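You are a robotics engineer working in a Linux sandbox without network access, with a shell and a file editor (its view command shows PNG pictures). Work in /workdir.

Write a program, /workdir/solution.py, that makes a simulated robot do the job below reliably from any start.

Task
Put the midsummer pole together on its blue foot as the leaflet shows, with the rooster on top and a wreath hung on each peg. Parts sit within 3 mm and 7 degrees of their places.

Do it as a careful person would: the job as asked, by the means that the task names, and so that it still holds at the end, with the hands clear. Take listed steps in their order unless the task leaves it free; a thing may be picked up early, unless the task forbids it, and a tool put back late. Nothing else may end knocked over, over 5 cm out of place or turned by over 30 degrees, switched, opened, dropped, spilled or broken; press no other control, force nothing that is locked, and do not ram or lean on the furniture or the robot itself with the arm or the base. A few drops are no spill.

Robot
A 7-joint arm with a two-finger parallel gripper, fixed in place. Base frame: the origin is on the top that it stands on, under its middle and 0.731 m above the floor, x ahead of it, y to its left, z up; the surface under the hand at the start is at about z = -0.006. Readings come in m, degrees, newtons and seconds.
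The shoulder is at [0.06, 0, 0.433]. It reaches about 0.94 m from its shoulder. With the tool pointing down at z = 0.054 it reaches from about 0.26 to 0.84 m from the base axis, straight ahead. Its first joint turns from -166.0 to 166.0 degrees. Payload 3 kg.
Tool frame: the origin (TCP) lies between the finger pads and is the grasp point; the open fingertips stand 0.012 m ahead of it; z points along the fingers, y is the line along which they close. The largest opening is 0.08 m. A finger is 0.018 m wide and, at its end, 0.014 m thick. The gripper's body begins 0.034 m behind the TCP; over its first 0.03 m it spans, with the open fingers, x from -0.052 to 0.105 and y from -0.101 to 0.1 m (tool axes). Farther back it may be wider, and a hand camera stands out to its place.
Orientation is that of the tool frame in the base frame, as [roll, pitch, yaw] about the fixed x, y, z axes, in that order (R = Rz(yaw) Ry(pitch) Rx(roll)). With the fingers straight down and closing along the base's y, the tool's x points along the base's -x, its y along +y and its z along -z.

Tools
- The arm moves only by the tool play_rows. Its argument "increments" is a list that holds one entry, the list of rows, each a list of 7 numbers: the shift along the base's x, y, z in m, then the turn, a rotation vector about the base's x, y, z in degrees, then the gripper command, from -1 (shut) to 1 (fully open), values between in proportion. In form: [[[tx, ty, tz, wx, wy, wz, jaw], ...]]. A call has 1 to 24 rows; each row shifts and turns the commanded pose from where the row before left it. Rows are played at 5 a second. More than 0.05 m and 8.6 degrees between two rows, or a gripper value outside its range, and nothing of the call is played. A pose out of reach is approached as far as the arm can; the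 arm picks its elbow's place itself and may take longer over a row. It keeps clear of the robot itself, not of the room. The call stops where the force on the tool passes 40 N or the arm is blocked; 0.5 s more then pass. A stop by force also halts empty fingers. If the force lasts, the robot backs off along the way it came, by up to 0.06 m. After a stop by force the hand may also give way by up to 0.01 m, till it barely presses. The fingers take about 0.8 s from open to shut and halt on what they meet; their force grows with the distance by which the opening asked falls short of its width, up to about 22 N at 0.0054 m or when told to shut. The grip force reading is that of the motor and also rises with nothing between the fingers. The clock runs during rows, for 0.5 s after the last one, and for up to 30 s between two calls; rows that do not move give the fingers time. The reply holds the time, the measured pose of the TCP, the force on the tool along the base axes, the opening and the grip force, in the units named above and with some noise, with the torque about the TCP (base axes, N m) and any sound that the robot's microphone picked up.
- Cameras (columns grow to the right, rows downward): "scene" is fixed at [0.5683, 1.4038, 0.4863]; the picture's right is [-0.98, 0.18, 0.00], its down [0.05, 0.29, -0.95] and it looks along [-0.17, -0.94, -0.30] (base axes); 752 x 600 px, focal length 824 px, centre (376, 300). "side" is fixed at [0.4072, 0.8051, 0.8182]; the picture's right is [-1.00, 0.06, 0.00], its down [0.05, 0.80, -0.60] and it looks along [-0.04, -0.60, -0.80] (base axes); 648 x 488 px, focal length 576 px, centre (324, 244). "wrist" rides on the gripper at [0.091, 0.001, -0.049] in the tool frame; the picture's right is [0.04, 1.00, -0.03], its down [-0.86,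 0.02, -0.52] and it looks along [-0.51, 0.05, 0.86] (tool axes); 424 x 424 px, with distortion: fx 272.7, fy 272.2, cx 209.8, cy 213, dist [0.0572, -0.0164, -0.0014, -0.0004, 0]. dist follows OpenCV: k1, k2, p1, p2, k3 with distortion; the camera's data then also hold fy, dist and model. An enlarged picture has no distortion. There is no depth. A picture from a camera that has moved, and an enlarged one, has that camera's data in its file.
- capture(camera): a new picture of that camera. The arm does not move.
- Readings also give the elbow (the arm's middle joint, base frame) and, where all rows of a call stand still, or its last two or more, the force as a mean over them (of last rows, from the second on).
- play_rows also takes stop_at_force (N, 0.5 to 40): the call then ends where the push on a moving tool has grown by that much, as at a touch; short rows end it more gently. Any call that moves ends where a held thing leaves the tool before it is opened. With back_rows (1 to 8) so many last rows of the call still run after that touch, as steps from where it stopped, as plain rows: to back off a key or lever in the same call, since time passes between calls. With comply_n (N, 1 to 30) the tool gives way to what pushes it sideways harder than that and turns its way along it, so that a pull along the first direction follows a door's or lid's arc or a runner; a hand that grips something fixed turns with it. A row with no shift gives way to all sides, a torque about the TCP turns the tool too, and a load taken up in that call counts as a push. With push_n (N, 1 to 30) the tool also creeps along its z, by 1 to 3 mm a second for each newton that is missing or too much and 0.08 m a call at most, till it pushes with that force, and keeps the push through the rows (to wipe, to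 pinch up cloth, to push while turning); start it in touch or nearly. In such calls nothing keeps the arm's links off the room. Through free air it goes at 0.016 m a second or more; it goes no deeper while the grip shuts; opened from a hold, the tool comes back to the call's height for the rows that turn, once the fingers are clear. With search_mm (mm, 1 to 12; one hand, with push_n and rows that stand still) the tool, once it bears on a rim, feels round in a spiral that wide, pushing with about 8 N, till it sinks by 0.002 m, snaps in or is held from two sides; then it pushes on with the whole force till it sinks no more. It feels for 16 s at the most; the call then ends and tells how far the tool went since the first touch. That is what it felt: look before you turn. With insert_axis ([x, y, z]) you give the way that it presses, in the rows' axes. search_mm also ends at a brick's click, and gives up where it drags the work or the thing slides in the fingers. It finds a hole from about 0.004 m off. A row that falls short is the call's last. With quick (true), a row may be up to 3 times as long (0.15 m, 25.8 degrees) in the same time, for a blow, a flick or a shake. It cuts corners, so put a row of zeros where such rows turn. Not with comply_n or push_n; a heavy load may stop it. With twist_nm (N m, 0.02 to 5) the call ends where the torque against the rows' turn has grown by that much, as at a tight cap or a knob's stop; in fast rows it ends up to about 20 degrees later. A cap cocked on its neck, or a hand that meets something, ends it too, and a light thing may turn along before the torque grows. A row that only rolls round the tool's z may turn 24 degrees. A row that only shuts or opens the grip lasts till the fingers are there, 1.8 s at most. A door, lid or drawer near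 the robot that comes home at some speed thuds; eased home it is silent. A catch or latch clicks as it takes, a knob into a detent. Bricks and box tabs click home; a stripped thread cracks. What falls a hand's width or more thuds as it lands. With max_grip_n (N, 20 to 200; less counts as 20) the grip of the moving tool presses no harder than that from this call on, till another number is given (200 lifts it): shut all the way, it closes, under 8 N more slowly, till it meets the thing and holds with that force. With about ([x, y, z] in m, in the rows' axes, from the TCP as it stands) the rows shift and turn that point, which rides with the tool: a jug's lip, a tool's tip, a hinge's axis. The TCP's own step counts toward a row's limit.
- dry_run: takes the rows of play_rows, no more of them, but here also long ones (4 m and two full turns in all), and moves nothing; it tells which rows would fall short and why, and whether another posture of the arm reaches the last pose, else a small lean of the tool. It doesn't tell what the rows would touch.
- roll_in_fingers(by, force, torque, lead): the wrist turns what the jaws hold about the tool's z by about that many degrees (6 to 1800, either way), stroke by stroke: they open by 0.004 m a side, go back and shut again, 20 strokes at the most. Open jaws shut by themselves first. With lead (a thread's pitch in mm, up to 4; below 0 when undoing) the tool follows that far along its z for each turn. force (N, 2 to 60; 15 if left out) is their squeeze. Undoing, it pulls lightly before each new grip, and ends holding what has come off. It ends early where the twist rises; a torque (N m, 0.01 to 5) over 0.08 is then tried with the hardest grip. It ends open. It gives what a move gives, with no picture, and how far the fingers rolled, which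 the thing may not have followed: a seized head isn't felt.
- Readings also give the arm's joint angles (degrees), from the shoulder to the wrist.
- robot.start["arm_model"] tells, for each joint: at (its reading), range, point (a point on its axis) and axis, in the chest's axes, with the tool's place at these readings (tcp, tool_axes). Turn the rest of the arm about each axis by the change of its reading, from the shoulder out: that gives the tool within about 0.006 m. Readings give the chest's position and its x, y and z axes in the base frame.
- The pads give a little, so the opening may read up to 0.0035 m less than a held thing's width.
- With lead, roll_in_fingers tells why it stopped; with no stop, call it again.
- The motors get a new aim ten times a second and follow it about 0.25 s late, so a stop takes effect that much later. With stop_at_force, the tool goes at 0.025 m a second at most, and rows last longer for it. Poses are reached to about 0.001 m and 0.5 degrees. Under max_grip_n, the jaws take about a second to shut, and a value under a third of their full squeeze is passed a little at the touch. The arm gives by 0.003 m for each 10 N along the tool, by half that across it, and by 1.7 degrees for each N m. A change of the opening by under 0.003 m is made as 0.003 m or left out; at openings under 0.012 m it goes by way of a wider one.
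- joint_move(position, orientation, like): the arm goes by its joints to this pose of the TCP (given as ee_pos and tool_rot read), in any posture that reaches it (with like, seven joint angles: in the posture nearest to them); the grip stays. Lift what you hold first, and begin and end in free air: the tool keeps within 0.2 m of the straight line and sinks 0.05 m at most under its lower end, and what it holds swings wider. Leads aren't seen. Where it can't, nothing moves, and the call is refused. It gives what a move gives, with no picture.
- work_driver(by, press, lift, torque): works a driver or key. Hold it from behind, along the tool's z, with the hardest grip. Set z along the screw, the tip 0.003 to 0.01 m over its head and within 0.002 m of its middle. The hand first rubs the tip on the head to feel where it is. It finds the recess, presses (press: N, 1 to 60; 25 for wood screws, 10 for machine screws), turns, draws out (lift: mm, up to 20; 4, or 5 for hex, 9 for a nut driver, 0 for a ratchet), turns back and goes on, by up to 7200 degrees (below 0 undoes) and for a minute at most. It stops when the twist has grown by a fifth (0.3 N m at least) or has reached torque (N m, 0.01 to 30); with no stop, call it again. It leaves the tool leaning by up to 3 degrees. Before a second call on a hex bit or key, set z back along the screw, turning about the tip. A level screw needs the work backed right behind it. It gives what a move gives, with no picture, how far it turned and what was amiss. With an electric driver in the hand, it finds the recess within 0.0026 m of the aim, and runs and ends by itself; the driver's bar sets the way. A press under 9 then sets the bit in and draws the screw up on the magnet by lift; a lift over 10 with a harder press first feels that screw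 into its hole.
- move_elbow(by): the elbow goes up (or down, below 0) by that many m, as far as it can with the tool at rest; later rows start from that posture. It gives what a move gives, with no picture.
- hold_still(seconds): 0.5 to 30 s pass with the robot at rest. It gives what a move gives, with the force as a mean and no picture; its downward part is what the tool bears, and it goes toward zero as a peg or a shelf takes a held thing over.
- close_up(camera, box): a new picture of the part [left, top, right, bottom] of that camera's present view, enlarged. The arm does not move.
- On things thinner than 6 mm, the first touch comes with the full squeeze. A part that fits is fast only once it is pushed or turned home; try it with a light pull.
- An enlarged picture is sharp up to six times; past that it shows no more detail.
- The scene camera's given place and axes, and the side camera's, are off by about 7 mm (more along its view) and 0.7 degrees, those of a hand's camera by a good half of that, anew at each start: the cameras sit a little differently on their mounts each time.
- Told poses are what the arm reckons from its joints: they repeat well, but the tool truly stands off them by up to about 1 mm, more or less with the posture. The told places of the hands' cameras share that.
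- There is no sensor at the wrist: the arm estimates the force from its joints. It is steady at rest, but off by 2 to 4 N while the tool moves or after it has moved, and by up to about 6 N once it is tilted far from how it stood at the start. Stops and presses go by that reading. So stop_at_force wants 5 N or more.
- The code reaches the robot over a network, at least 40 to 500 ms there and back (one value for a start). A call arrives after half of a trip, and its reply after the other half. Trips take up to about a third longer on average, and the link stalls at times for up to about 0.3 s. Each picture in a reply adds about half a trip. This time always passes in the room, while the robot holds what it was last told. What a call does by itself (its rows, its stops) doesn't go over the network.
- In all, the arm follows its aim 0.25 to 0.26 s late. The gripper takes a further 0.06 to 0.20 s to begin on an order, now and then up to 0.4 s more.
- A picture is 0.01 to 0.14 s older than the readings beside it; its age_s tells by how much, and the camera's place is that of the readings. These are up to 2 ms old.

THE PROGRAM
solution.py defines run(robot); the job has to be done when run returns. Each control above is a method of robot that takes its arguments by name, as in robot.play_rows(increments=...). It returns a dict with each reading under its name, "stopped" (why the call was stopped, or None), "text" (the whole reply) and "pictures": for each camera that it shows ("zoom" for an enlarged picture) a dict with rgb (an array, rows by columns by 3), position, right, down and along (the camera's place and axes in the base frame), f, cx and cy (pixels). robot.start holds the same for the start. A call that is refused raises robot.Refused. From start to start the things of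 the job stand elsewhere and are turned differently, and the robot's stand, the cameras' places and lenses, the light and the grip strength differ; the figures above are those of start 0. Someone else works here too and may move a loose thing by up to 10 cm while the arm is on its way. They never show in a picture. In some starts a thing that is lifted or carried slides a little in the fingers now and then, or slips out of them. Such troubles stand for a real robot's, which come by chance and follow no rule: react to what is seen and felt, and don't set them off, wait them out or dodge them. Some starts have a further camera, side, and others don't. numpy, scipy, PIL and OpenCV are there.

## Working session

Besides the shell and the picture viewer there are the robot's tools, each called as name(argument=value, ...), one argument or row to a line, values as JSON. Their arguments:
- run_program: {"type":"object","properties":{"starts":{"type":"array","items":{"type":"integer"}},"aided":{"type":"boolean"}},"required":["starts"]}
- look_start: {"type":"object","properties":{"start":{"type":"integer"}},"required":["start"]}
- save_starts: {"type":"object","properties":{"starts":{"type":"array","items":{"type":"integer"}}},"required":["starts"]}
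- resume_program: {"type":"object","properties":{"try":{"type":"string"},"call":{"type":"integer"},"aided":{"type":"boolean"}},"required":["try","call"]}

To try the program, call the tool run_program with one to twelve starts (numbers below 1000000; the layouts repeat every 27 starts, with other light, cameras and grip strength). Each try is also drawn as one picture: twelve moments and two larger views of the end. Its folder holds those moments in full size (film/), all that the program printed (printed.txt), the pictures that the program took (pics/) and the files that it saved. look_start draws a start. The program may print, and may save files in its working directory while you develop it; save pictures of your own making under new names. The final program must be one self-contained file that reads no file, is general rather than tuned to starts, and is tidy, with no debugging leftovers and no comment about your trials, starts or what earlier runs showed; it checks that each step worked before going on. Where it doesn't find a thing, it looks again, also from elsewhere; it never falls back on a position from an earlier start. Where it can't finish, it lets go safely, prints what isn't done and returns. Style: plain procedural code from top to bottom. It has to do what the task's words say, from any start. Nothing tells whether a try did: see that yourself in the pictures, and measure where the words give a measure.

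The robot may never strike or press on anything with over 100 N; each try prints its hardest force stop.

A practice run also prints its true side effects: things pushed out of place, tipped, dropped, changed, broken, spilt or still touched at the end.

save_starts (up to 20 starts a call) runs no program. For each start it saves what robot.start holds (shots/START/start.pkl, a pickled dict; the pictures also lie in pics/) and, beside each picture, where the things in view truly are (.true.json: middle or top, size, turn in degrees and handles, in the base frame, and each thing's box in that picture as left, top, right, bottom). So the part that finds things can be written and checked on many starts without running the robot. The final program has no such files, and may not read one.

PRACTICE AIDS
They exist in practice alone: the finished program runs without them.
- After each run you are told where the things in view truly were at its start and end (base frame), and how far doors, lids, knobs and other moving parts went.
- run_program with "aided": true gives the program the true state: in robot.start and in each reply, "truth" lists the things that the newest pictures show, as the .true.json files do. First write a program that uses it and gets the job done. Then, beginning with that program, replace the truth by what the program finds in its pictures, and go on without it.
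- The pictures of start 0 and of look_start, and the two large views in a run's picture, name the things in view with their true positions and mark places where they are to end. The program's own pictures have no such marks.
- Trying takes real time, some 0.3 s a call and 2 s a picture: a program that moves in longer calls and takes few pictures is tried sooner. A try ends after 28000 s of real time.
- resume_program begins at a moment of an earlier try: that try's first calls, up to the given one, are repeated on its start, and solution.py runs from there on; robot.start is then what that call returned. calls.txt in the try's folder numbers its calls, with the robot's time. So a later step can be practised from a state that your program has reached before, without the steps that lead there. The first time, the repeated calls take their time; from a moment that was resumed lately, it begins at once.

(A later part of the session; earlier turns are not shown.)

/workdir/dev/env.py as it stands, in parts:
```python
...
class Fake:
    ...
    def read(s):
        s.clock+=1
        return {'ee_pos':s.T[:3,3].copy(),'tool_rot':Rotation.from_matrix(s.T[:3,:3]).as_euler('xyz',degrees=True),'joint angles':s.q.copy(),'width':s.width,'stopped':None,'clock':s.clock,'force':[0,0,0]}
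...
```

```bash
cd /workdir && wc -l src/*.py dev/hooks.py && cat src/*.py dev/hooks.py > solution.py && python3 -c "import ast;ast.parse(open('solution.py').read())" && cat src/a_geometry.py
```

```text
  189 src/a_geometry.py
  139 src/b_vision.py
  245 src/c_arm.py
  196 src/d_look.py
  188 src/e_survey.py
  163 src/f_plan.py
  514 src/g_work.py
  104 dev/hooks.py
 1738 total
"""Put the midsummer pole together on its foot, step by step as the leaflet shows.

The parts are found by their colours and outlines. Each one is measured closely with the
hand's camera before it is gripped, again in the hand, and once more where it has been put.
Poses are 4 x 4 matrices in metres; the shapes of the parts are written in millimetres.
"""
from itertools import product

import cv2
import numpy as np
from scipy.spatial import ConvexHull, cKDTree
from scipy.spatial.transform import Rotation

MM = 0.001
UP = np.array([0.0, 0.0, 1.0])


# ---------------------------------------------------------------- poses

def frame(place=(0, 0, 0), turn=(0, 0, 0)):
    """A pose from a place in m and a rotation vector in degrees."""
    pose = np.eye(4)
    pose[:3, :3] = cv2.Rodrigues(np.radians(np.array(turn, float)))[0]
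    pose[:3, 3] = place
    return pose


def at(x, y, z):
    return frame(np.array([x, y, z]) * MM)


def about(axis, degrees):
    return frame(turn=np.eye(3)["xyz".index(axis)] * degrees)


def inverse(pose):
    return np.linalg.inv(pose)


def carry(pose, points):
    return np.asarray(points) @ pose[:3, :3].T + pose[:3, 3]


def turned(pose, pivot, turn):
    """A pose turned about a point, by a rotation vector in degrees."""
    return frame(pivot, turn) @ frame(-pivot) @ pose


def turn_between(a, b):
    """The rotation vector (degrees, outer axes) that takes pose a to pose b."""
    return Rotation.from_matrix(b[:3, :3] @ a[:3, :3].T).as_rotvec(degrees=True)


def apart(a, b):
    """Distance (m) and angle (degrees) between two poses."""
    return np.linalg.norm(a[:3, 3] - b[:3, 3]), np.linalg.norm(turn_between(a, b))


# ---------------------------------------------------------------- the parts

def block(x, y, z, bevel=0.3):
    corners = np.array(list(product(x, y, z)), float)
    inward = np.sign(corners.mean(0) - corners) * bevel
    return np.vstack([corners + inward * (1 - axis) for axis in np.eye(3)])


def squares(*levels):
    return np.array([(x * side / 2, y * side / 2, z) for side, z in levels
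                     for x, y in product((-1, 1), repeat=2)])


def discs(*levels, corners=24):
    angles = np.arange(corners) * 2 * np.pi / corners
    return np.array([(r * np.cos(a), r * np.sin(a), z) for r, z in levels for a in angles])


def slab(outline, thickness):
    return np.array([(x, side * thickness / 2, z) for x, z in outline for side in (-1, 1)])


def around(points, times):
    return [carry(about("z", 360 * k / times), points) for k in range(times)]


def hoop(radius, tube, z):
    section = discs((tube, 0), corners=12)[:, [0, 2, 1]] + (radius, 0, z)
    piece = np.vstack([section, carry(about("z", 22.5), section)])
    return [("leafy", points) for points in around(piece, 16)]


def solid(paint, points):
    """A convex piece with its bounding planes; a flat one is a mere mark on a face."""
    points = np.array(points, float) * MM
    planes = None
    if np.linalg.matrix_rank(points - points[0], tol=1e-6) == 3:
        planes = np.unique(ConvexHull(points).equations.round(6), axis=0)
    return {"paint": paint, "points": points, "planes": planes}


def thinned(points, spacing):
    return points[np.unique(np.round(points / spacing), axis=0, return_index=True)[1]]


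def skin(solids):
    """Points about 3 mm apart all over a part, for the checks of clearance."""
    points = []
    for piece in solids:
        if piece["planes"] is not None:
            for a, b, c in piece["points"][ConvexHull(piece["points"]).simplices]:
                n = int(max(np.linalg.norm(b - a), np.linalg.norm(c - a)) / (3 * MM)) + 1
                u, v = np.triu_indices(n + 1)
                points.append(a + np.outer(u / n, b - a) + np.outer(1 - v / n, c - a))
    return thinned(np.vstack(points), 3 * MM)


PEG_X, PEG_Z = 64, 7.4
PEG = discs((1.9, -9), (1.9, -28.5))[:, [0, 2, 1]]
PEG_HEAD = discs((3.5, -28.5), (3.5, -31))[:, [0, 2, 1]]
SPOKE = discs((1.4, 10), (1.4, 21), corners=8)[:, [2, 0, 1]] + (0, 0, 4.6)
HUB_STAVE = discs((6.75, 0), (6.75, 14), (10.6, 0), (10.6, 14), corners=16).reshape(4, 16, 3)[:, :2].reshape(8, 3)
TENON_FACE = np.array([(4.3, y, z) for y in (-4.2, 4.2) for z in (130, 161)])
SHAPES = {
    "foot": [("blue", block((-43, 43), (-43, 43), (0, 18), 0.4)),
             ("blue", block((-16, 16), (-16, 16), (17, 40))),
             ("plain", squares((31.7, 40))), ("hole", squares((12.8, 40)))],
    "pole": [("plain", squares((10, 0), (12, 1.5), (12, 28.3))),
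             ("leafy", discs((9, 28.3), (9.55, 33), (9.55, 70), (8.8, 75))),
             ("plain", discs((6.15, 75), (6.15, 130))),
             ("plain", squares((8.5, 130), (8.5, 161), (5.9, 163))),
             *[("plain", face) for face in around(TENON_FACE, 4)]],
    "garland": [*hoop(23.9, 4.55, 4.55), *[("green", stave) for stave in around(HUB_STAVE, 16)],
                ("hole", discs((6.7, 14))), *[("wood", spoke) for spoke in around(SPOKE, 4)]],
    "crossbar": [("green", block((-82.2, 82.2), (-9, 9), (0, 14.8))),
                 ("hole", squares((9.1, 14.8))), ("hole", squares((9.1, 0))),
                 *[("gold", piece + (x, 0, PEG_Z)) for piece in (PEG, PEG_HEAD)
                   for x in (-PEG_X, PEG_X)]],
    "spire": [("green", block((-9, 9), (-9, 9), (0, 22.8))),
              ("leafy", discs((6.5, 22.8), (6.5, 45))), ("green", discs((6.1, 45), (6.1, 49), (5, 50))),
              ("gold", discs((2, 50), (2, 61.5), (1, 63)))],
    "rooster": [("gold", discs((6.1, 0), (6.1, 16))),
                *[("gold", slab(outline, 12)) for outline in (
                    [(-6.2, 16), (6, 16), (12, 21), (14, 29), (-13.5, 25), (-11.5, 20)],
                    [(3.8, 27), (14, 28), (14.8, 37), (14.4, 41), (10.6, 41.8), (7.1, 40.3)],
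                    [(14, 33), (18.3, 35.3), (14, 37.6)],
                    [(-3, 27), (-7.7, 35.2), (-11.7, 38.4), (-17.6, 37.9), (-19.8, 32), (-18.8, 25)])]],
    "wreath": hoop(22.1, 4.9, 0),
}
SOLIDS = {kind: [solid(*piece) for piece in pieces] for kind, pieces in SHAPES.items()}
SKIN = {kind: skin(solids) for kind, solids in SOLIDS.items()}
BOARD_HALF, BOARD_THICKNESS = np.array([0.28, 0.11]), 0.006

# The leaflet's steps: what each part goes onto, where it ends on that, and how far it slides on.
SEATS = {
    "pole": ("foot", at(0, 0, 12), 28),
    "garland": ("pole", at(0, 0, 75), 88),
    "crossbar": ("pole", at(0, 0, 130), 33),
    "spire": ("pole", at(0, 0, 145), 18),
    "rooster": ("spire", at(0, 0, 50), 13),
    "first wreath": ("crossbar", at(-PEG_X, -19, PEG_Z - 15.7), 0),
    "second wreath": ("crossbar", at(PEG_X, -19, PEG_Z - 15.7), 0),
}
SHOULDER_OF_POLE = 55  # how far (mm) over its place the garland passes from the tenon to the round shaft
QUARTERS = np.array([about("z", angle) for angle in range(0, 360, 90)])
# The turns that leave each part as it is.
ALIKE = {"foot": QUARTERS, "pole": QUARTERS, "garland": QUARTERS, "spire": QUARTERS,
         "crossbar": QUARTERS[:1], "rooster": QUARTERS[:1],
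         "wreath": np.array([about("x", flip) @ about("z", angle) for flip in (0, 180) for angle in range(0, 360, 15)])}
# How each part may rest, upright first: its tilt, and the turn about the vertical that repeats it.
RESTS = {
    "foot": [(np.eye(4), 90)],
    "pole": [(np.eye(4), 90), (about("y", 90), 360)],
    "garland": [(np.eye(4), 90)],
    "crossbar": [(np.eye(4), 360), (about("x", -90), 180)],
    "spire": [(np.eye(4), 90), (about("y", 90), 360)],
    "rooster": [(np.eye(4), 360), (about("x", 90), 360), (about("x", -90), 360)],
    "wreath": [(about("x", 90), 180), (np.eye(4), 1)],
}


def kind_of(name):
    return name.split()[-1]


def skin_of(name, pose):
    return carry(pose, SKIN[kind_of(name)])


def middle_of(name, pose):
    return skin_of(name, pose).mean(0)
```

```bash
cd /workdir && cat src/g_work.py
```

```text
# ---------------------------------------------------------------- taking a part

# The turns about a part's own axis that a wide view doesn't tell apart.
SPINS = {"pole": range(0, 90, 18), "garland": range(0, 90, 10), "spire": range(0, 90, 18)}


def refit(w, name, pose, views):
    """Measure a loose part; if it then stands flat on the board or the desk, take it to do so exactly."""
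    pose, shares = measure(w, name, pose, views, (5, 5, 4, 3, 3, 8), (2, 1))
    lean = np.degrees(np.cross(pose[:3, 2], UP))
    if np.linalg.norm(lean) < 3:
        upright = turned(pose, middle_of(name, pose), lean)
        height = skin_of(name, upright)[:, 2].min() - w["ground"]
        for level in (0, -BOARD_THICKNESS):
            if abs(height - level) < 0.002:
                return measure(w, name, frame(UP * (level - height)) @ upright, views, (3, 3, 0.4, 0.1, 0.1, 5), (2, 1))
    return pose, shares


def locate(w, name):
    """Measure a loose part closely from two sides; returns the views."""
    kind, rough, views = kind_of(name), w["poses"][name], []
    for _ in range(2):
        go_and_face(w, name, skin_of(name, rough), 0.24 if kind in ("pole", "crossbar") else 0.18, views)
        views.append(take_view(w, "wrist", skin_of(name, rough), 0.014))
    guesses = [turned(rough, carry(rough, coloured_core(kind)[1]), UP * angle) @ about("z", spin)
               for angle, spin in product((0, 180), SPINS.get(kind, [0]))]
    trials = [measure(w, name, guess, views, (5, 5, 4, 3, 3, 8), (8, 4, 2, 1)) for guess in guesses]
    pose, shares = refit(w, name, max(trials, key=lambda trial: trial[1].mean())[0], views)
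    if shares.min() < 0.33:
        del w["poses"][name]
        raise Trouble(f"the {name} is not where it was seen")
    w["poses"][name] = pose
    return views


def look_again(w, name, views):
    """Add a view of a loose part from where the hand is, and make sure that it is still there."""
    old = w["poses"][name]
    views.append(take_view(w, "wrist", skin_of(name, old)))
    pose, shares = refit(w, name, old, views)
    if shares[-1] < 0.3:
        del w["poses"][name]
        raise Trouble(f"the {name} has been moved")
    w["poses"][name] = pose
    return pose


def settle(w, goal):
    """Creep up on a pose till the readings say that the tool is there."""
    for _ in range(3):
        if np.all(apart(tool_pose(w), goal) < np.array([0.3 * MM, 0.25])):
            break
        glide(w, goal, 0.008)


def headroom(points):
    """How far points can rise, up to 5 cm, before they come near the overhang of the robot's stand."""
    low, high = STAND_POINTS.min(0) - 0.014, STAND_POINTS.max(0) + 0.014
    under = np.all((points[:, :2] > low[:2]) & (points[:, :2] < high[:2]), axis=1)
    return (low[2] - points[under, 2]).min(initial=0.05)


def way_out(w, name):
    """The tool's poses by which a gripped part is lifted, and drawn out from under the stand if it lies there."""
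    way, points = [tool_pose(w)], obstacles(w)
    way.append(frame(UP * headroom(skin_of(name, w["poses"][name]))) @ way[0])
    outside = [(-np.inf, way[1])]
    for distance, angle in product(np.arange(0, 0.12, 0.01), range(-90, 91, 15)):
        halfway, tool = (frame(about("z", angle)[:3, 0] * distance * share) @ way[1] for share in (0.5, 1))
        if headroom(skin_of(name, tool @ w["grip"])) == 0.05:
            if distance == 0:
                return way
            stops = [(pose, posture(w, pose)) for pose in (halfway, tool, at(0, 0, 60) @ tool)]
            if all(joints is not None for _, joints in stops):
                outside.append((min(room(w, *stop, points) for stop in stops) - 0.1 * distance, tool))
    return way + [max(outside, key=lambda entry: entry[0])[1]]


def close_on(w, name, hold, width):
    """Shut the fingers on a part, which they centre between them."""
    set_opening(w, 0)
    if abs(w["reading"]["width"] + 0.001 - width) > 0.0035:
        raise Trouble(f"the fingers did not get the {name} squarely")
    change = inverse(tool_pose(w)) @ w["poses"][name] @ hold
    centred = frame(change[:3, 3] * (1, 0, 1), turn_between(np.eye(4), change) * (0, 1, 0))
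    w["grip"] = w["first grip"] = centred @ inverse(hold)
    w["held"], w["held width"] = name, w["reading"]["width"]


def pick(w, name):
    """Grip a loose part and lift it."""
    views = locate(w, name)
    plan = plan_grip(w, name)
    if plan["cost"] == np.inf:
        del w["poses"][name]
        raise Trouble(f"there is no way to grip the {name}")
    hold = inverse(w["poses"][name]) @ plan["take"]
    clear = max(skin_of(name, w["poses"][name])[:, 2].max() + 0.012, w["ground"] + 0.035)
    rise = frame(UP * min(0.05, clear - hand_heights(plan["take"], 0).min()))
    opening = opening_for(plan["take"], plan["width"], obstacles(w, but=name))
    w["failed grips"].append(plan["take"])
    set_opening(w, max(opening, 0.04))
    travel(w, rise @ plan["take"])
    tool = look_again(w, name, views) @ hold
    set_opening(w, opening)
    glide(w, rise @ tool)
    try:
        if not glide(w, tool, 0.004, stop_at_force=7):
            settle(w, look_again(w, name, views) @ hold)
        elif apart(tool_pose(w), tool)[0] > 2.5 * MM:
            raise Trouble(f"the hand met something on its way to the {name}")
        close_on(w, name, hold, plan["width"])
    except Trouble:
        set_opening(w, opening)
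        glide(w, rise @ tool, 0.006)
        raise
    w["failed grips"].pop()
    w["turn"] = inverse(seat_of(w, name) @ way_in(name)[-1]) @ plan["put"] @ inverse(hold)
    w["picked"][name] = {"way": way_out(w, name), "hold": w["turn"] @ hold, "width": w["held width"]}
    for tool in w["picked"][name]["way"][1:]:
        glide(w, tool, 0.006)


def put_back(w):
    """Set the held part down where it was taken from."""
    name, way = w["held"], w["picked"][w["held"]]["way"]
    travel(w, way[-1])
    for tool in way[-2::-1]:
        glide(w, tool, 0.003, stop_at_force=7)
    w["held"], w["poses"][name] = None, tool_pose(w) @ w["grip"]
    w["failed grips"].append(way[0])
    set_opening(w, w["held width"] + RELEASE_OPENING)
    glide(w, way[1], 0.006)


def take_off(w, name):
    """Grip a part that sits badly just as it was held before, and draw it off again."""
    hold, width = w["picked"][name]["hold"], w["picked"][name]["width"]
    tool = w["poses"][name] @ hold
    set_opening(w, width + 0.01)
    travel(w, tool @ at(0, 0, -45))
    try:
        glide(w, tool, 0.004, stop_at_force=7)
        close_on(w, name, hold, width)
    except Trouble:
        set_opening(w, width + 0.01)
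        glide(w, tool @ at(0, 0, -45), 0.006)
        raise
    w["stack"].remove(name)
    w["turn"] = np.eye(4)
    for stage in way_in(name)[0 if SEATS[name][2] else 1::-1]:
        glide(w, tool_for(w, name, stage), 0.003)
    glide(w, tool_for(w, name, clear_of_seat(name)), 0.006)


# ---------------------------------------------------------------- lining it up

# How far (degrees) a part that is held by round faces may have tipped, and spun about its own axis.
ROUND = {"garland": (1.5, 5), "spire": (0.2, 6), "wreath": (4, 0.1)}
# How a part may have slid between the pads: along x and z (mm), and about y (degrees).
SLIDES = [at(x, 0, z) @ about("y", angle) for x, z, angle in product((0, -6, 6), (0, -6, 6), (0, -12, 12))]


def fit_stack(w, views, start, spread, reaches):
    """Fit the foot and what is on it to one view or two, from the given poses on.

    spread: the foot's shift (3) and turn, the pole's lean (2), the crossbar's tilt and turn, and the
    shift (3) and roll of the first of two cameras. Returns that camera's correction, and how well each view fits.
    """
    w["poses"].update(start)
    foot = start["foot"]
    entries = [{**with_others(w, view, name), "name": name, "eye": eye(w, view), "off": view is not views[-1]}
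               for name in start for view in views]

    def fitted(x, name):
        pose = turned(inverse(foot) @ start[name], UP * 0.15, np.r_[0, x[6:8]] * (kind_of(name) in ("crossbar", "wreath")))
        pose = turned(pose, SEATS["pole"][1][:3, 3], np.r_[x[4:6], 0] * (name != "foot"))
        return foot @ frame(x[:3] * MM, UP * x[3]) @ pose

    def slack(x):
        return frame(x[8:11] * MM, UP * x[11])

    x, shares = fit_outline(entries, lambda x, entry: slack(x * entry["off"]) @ entry["eye"] @ fitted(x, entry["name"]),
                            spread, reaches)
    if shares.max() < 0.55:
        raise FootMoved("the foot is not where it was")
    w["poses"].update({name: fitted(x, name) for name in start})
    return inverse(slack(x)), shares.reshape(-1, len(views)).max(0)


def sight_stack(w, name, views):
    """Correct the seat by the hand's camera and the fixed camera by the seat, or drop its view if that is blocked."""
    start = {other: w["inspected"][other] for other in w["stack"]}
    sway, reaches = (1, (8, 5, 3, 2, 1, 1)) if kind_of(name) == "wreath" else (0.25, (5, 3, 2, 1, 1))
    spread = [1, 1, 0.5, 0.3] + [sway] * 4 + [2.5, 2.5, 0.5, 0.2]
    fix, shares = fit_stack(w, views, start, spread, reaches)
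    if shares[0] >= 0.55:
        w["fixes"]["scene"] = w["fixes"]["scene"] @ fix
    else:
        del views[0]
        fit_stack(w, views, start, spread, reaches)


def sight_grip(w, name, views):
    """Measure how the held part sits between the pads."""
    entries = [{**with_others(w, view, name), "eye": eye(w, view) @ view["tool"]} for view in views]
    tip, spin = ROUND.get(kind_of(name), (0.2, 0.5))
    guesses = [slide @ w["first grip"] for slide in SLIDES] + [w["first grip"] @ about("z", k * spin) for k in (-4, -2, 2, 4)]
    trials = []
    for guess in guesses:
        def grip(x):
            return frame(x[:3] * MM, x[3:6]) @ guess @ about("z", x[6])

        x, shares = fit_outline(entries, lambda x, entry: entry["eye"] @ grip(x),
                                (1.5, 0.3, 1.5, tip, 2, tip, spin), (5, 3, 2, 1, 1))
        trials.append((shares[-1] + 0.5 * shares[:-1].sum() + 0.08 * (not trials), shares[-1], grip(x)))
        if len(trials) == 1 and shares[-1] > 0.65 and np.abs(x[:6]).max() < 2.5:
            break
    best = max(trials, key=lambda trial: trial[0])
    if best[1] < 0.35:
        raise Trouble(f"the {name} is askew in the fingers")
    w["grip"] = best[2]
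    if best is not trials[0]:
        w["first grip"] = best[2]


def joint_views(w, name):
    """Pictures of the held part and of the place where it meets its seat."""
    bounds = ((-18, 18), (-18, 18), (-35, 25)) if SEATS[name][2] else ((-28, 28), (-30, 18), (-20, 35))
    joint = carry(seat_of(w, name) @ at(0, 0, SEATS[name][2]), block(*bounds) * MM)
    points = np.vstack([joint, skin_of(name, tool_pose(w) @ w["grip"])])
    return [take_view(w, camera, points) for camera in w["cameras"]]


def sight(w, name):
    """Measure the seat and the held part; once more if that has slid and so hides other things."""
    views = joint_views(w, name)
    for _ in range(2):
        before = w["grip"]
        sight_stack(w, name, views)
        sight_grip(w, name, views)
        if np.all(apart(before, w["grip"]) < np.array([3 * MM, 4])):
            break


def tool_for(w, name, stage):
    """The tool's pose that has the held part at a stage of its way in."""
    return seat_of(w, name) @ stage @ w["turn"] @ inverse(w["grip"])


def line_up(w, name):
    """Bring the held part to just before its seat, measuring both till they are in line."""
    entry, clear = way_in(name)[0], clear_of_seat(name)
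    hides_seat = kind_of(name) not in ("garland", "wreath")
    besides = [tool_for(w, name, clear) @ at(0, y, 0) for y in ((35, -35, 0) if hides_seat else (0,))]
    travel(w, next((tool for tool in besides[:-1] if route_to(w, tool)), besides[-1]))
    sight(w, name)
    glide(w, tool_for(w, name, clear), 0.01)
    for _ in range(3):
        settle(w, tool_for(w, name, entry))
        sight(w, name)
        if apart(tool_pose(w), tool_for(w, name, entry))[0] < 1.5 * MM:
            break
    settle(w, tool_for(w, name, entry))


# ---------------------------------------------------------------- putting it on

# Where (mm) to try next when a part catches on an edge.
NUDGES = [(0, 0)] * 2 + [*discs((0.6, 0), corners=6)[:, :2], *discs((1.2, 0), corners=8)[:, :2]]


def short_of_seat(w, name):
    """How far (mm) the held part still is above its place."""
    return (inverse(seat_of(w, name)) @ tool_pose(w) @ w["grip"])[2, 3] / MM


def ease_down(w, name, height, stride):
    """Lower the held part to a height (mm) over its place, or onto that; tells whether it got there."""
    for nudge in NUDGES:
        goal = frame(UP * (height - short_of_seat(w, name)) * MM) @ tool_pose(w)
        if not glide(w, goal, stride * MM, stop_at_force=6.5):
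            return height > 0
        caught = short_of_seat(w, name)
        if caught < 2.5:
            return True
        glide(w, tool_for(w, name, at(0, 0, caught + 2)), MM)
        if not any(nudge):
            sight(w, name)
        settle(w, tool_for(w, name, at(*nudge, caught + 2)))
    return False


def slide_on(w, name):
    """Lower the held part onto its seat, slowly past each edge, and press it home."""
    depth = SEATS[name][2]
    on = ease_down(w, name, depth - 4, 0.8)
    if on and name == "garland" and ease_down(w, name, SHOULDER_OF_POLE + 4, 2.5):
        sight(w, name)
        settle(w, tool_for(w, name, at(0, 0, SHOULDER_OF_POLE + 4)))
        if not ease_down(w, name, SHOULDER_OF_POLE - 3, 0.8):
            return
    if not (on and ease_down(w, name, 3, 2.5) and ease_down(w, name, -5, 0.8)):
        glide(w, tool_for(w, name, clear_of_seat(name)), 0.004)
        raise FootMoved(f"the {name} did not go on")
    play(w, [(0, 0, -MM, 0, 0, 0)] * 4 + [np.zeros(6)] * 2 + [(0, 0, 1.8 * MM, 0, 0, 0)] * 2)


def hang(w, name):
    """Pass the held wreath over its peg's head and lower it onto the peg."""
    for stage in way_in(name)[1:]:
        glide(w, tool_for(w, name, stage), 0.003)
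    settle(w, tool_for(w, name, way_in(name)[-1]))


def let_go(w):
    name, w["held"] = w["held"], None
    w["poses"][name] = tool_pose(w) @ w["grip"]
    w["picked"][name]["hold"] = w["turn"] @ inverse(w["grip"])
    w["stack"].append(name)
    set_opening(w, w["held width"] + RELEASE_OPENING)
    glide(w, tool_pose(w) @ at(0, 0, -45), 0.006)


# ---------------------------------------------------------------- checking the work

# How far each part may be from its place: sideways and up (mm), tilted and turned (degrees).
PLAY = {"pole": (0.5, 0.3, 0.15, 0.3), "garland": (1, 1, 1, 4), "crossbar": (1, 1, 0.7, 3),
        "spire": (0.7, 1, 0.3, 3), "rooster": (1, 1, 1, 5), "wreath": (3, 2, 3, 5)}


def place_of(w, name):
    return seat_of(w, name) @ RESTS[kind_of(name)][0][0]


def misplacement(w, name):
    """How far (mm and degrees) a part is from its place."""
    pose = inverse(place_of(w, name)) @ w["poses"][name]
    if kind_of(name) == "wreath":
        return np.linalg.norm(pose[:3, 3]) / MM, np.degrees(np.arccos(min(1, abs(pose[2, 2]))))
    return np.linalg.norm(pose[:3, 3]) / MM, min(apart(pose, turn)[1] for turn in ALIKE[name])


def sits_well(w, name):
    """Whether a part is within the tolerance: well within it, unless it has been put on thrice."""
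    return np.all(misplacement(w, name) < np.array([2.5, 5] if w["tries"].count(name) < 3 else [3, 7]))


def wrong_ways(name):
    """How a part may have come to sit on its seat, other than as it should."""
    if kind_of(name) == "wreath":
        return [at(0, y, 0) @ about("z", angle) @ about("x", 90) for y, angle in product((-6, 3), (0, -20, 20))]
    spins = {"garland": range(10, 90, 10), "rooster": range(15, 360, 15)}.get(name, [])
    return [at(0, 0, z) for z in range(5, SEATS[name][2] + 3, 5)] + [about("z", angle) for angle in spins]


def stack_up(w):
    """Take all that is on the foot to be just in its place."""
    for name in w["stack"][1:]:
        w["poses"][name] = place_of(w, name)


def inspect(w, name):
    """Look at a part on the foot from two sides and measure all that are on it; tells how well each fits."""
    own, views = skin_of(name, w["poses"][name]), []
    whole = np.vstack([skin_of(other, w["poses"][other]) for other in w["stack"]])
    for _ in range(2):
        go_and_face(w, name, own, 0.22, views)
        if not views and not w["held"]:
            set_opening(w, 0.08)
        views += [take_view(w, "wrist", points, 0.012) for points in (whole, own)]
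    stack_up(w)
    start, seen = {other: w["poses"][other] for other in w["stack"]}, {}
    fix, shares = fit_stack(w, views[::2], start, (3, 3, 0.3, 2, 1, 1, 1, 1, 0.8, 0.8, 0.8, 0.1), (8, 5, 3, 2, 1, 1))
    if shares.min() < 0.45:
        raise FootMoved("the foot was moved between two looks")
    for view in views[:2]:
        view["told"] = view["told"] @ fix
    for other in w["stack"][1:]:
        aside, up, tilt, turn = PLAY[kind_of(other)]
        pictures, spread = views[other == name::2], (aside, aside, up, tilt, tilt, turn)
        trials = [measure(w, other, w["poses"][other], pictures, spread)]
        if other == name and trials[0][1].mean() < 0.55:
            trials += [measure(w, name, seat_of(w, name) @ way, pictures, spread) for way in wrong_ways(name)]
        if other != "pole" or name == "pole":
            w["poses"][other], seen[other] = max(trials, key=lambda trial: trial[1].mean() + 0.04 * (trial is trials[0]))
    w["inspected"] = dict(w["poses"])
    return seen


def straighten(w, name):
    """Square up a part, and the pole under it, by shutting the fingers on it where it should be."""
    stack_up(w)
    plan = plan_grip(w, name)
    if plan["cost"] < np.inf:
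        spare = np.clip(hand_gaps(plan["put"], plan["width"], obstacles(w, but=name))[0], 0.008, 0.024)
        set_opening(w, plan["width"] + spare)
        travel(w, plan["put"] @ at(0, 0, -45))
        if not glide(w, plan["put"], 0.004, stop_at_force=7):
            set_opening(w, 0)
            set_opening(w, plan["width"] + spare)
        glide(w, plan["put"] @ at(0, 0, -45), 0.006)


def check(w, name):
    """Make sure that a part sits as it should, and that the loose ones on top still do."""
    seen = inspect(w, name)
    for other in w["done"][4:]:
        if seen[other].max() > 0 and not (seen[other].max() > 0.4 and sits_well(w, other)):
            w["done"].remove(other)
    if seen[name].mean() < 0.4:
        w["stack"].remove(name)
        del w["poses"][name]
        raise Trouble(f"the {name} is not on its seat")
    if not sits_well(w, name):
        take_off(w, name)
        raise Trouble(f"the {name} did not sit well")
    if len(w["done"]) == len(SEATS) - 1 and w["tries"].count("straighten") < 2:
        for part, limit, handle in (("crossbar", 5, "crossbar"), ("pole", 0.7, "rooster")):
            if misplacement(w, part)[1] > limit:
                w["tries"].append("straighten")
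                straighten(w, handle)
                raise Trouble(f"the {part} was not straight")
    w["done"].append(name)


# ---------------------------------------------------------------- the job

def mount(w, name):
    """Put one part on, going on from wherever it is now, and check the result."""
    if name not in w["poses"]:
        take_stock(w)
    if name not in w["poses"]:
        if name not in w["picked"]:
            raise Trouble(f"the {name} was not found")
        w["poses"][name] = place_of(w, name)
        w["stack"].append(name)
    if name not in w["stack"]:
        if not w["held"]:
            if name == "crossbar":
                choose_facing(w)
            w["inspected"] = dict(w["poses"])
            pick(w, name)
        line_up(w, name)
        w["tries"].append(name)
        (slide_on if SEATS[name][2] else hang)(w, name)
        let_go(w)
    check(w, name)


def find_foot_again(w):
    """Follow the foot, with what stands on it, to where it has been moved."""
    glide(w, above(w, tool_pose(w), SAFE_HEIGHT), 0.02)
    views = []
    for _ in range(3):
        go_and_face(w, "foot", w["poses"]["foot"][None, :3, 3], 0.42, views)
        views.append(take_view(w, "wrist"))
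    follow_foot(w, views)
    inspect(w, "foot")


def next_step(w):
    if not w["cameras"]:
        get_bearings(w)
    elif w["foot lost"]:
        find_foot_again(w)
        w["foot lost"] = False
    elif w["fumbles"] >= 3:
        put_back(w)
    else:
        mount(w, w["held"] or next(name for name in SEATS if name not in w["done"]))


def withdraw(w):
    """Set down what is still held and take the hand up, clear of the work."""
    try:
        if w["held"]:
            put_back(w)
        travel(w, above(w, tool_pose(w), SAFE_HEIGHT + 0.09))
    except Trouble:
        if w["held"]:
            w["held"] = None
            glide(w, frame(UP * (w["ground"] - tool_pose(w)[2, 3])) @ tool_pose(w), 0.004, stop_at_force=7)
            set_opening(w, w["held width"] + RELEASE_OPENING)
        glide(w, above(w, tool_pose(w), SAFE_HEIGHT), 0.01)


def new_world(robot):
    """All that the program knows, as it stands at the start."""
    start = robot.start
    return {"robot": robot, "reading": start, "opening": 0.08, "chance": np.random.default_rng(0),
            "mount": inverse(pose_read(start)) @ told_pose(start["pictures"]["wrist"]),
            "fixes": {"scene": np.eye(4), "wrist": np.eye(4)}, "cameras": [],
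            "ground": 0.0, "clutter": np.zeros((0, 3)), "poses": {}, "held": None, "stack": ["foot"], "done": [],
            "picked": {}, "tries": [], "failed grips": [], "fumbles": 0, "foot lost": False}


def run(robot):
    w, troubles = new_world(robot), 0
    while len(w["done"]) < len(SEATS) and troubles < 14:
        try:
            next_step(w)
            w["fumbles"] = 0
        except (Trouble, robot.Refused) as trouble:
            print(f"Trying again: {trouble}.")
            troubles += 1
            w["foot lost"] |= isinstance(trouble, FootMoved)
            w["fumbles"] = w["fumbles"] + 1 if w["held"] else 0
    withdraw(w)
    missing = [name for name in SEATS if name not in w["done"]]
    print(f"Not done: the {', the '.join(missing)}." if missing else "The midsummer pole is put together.")
```

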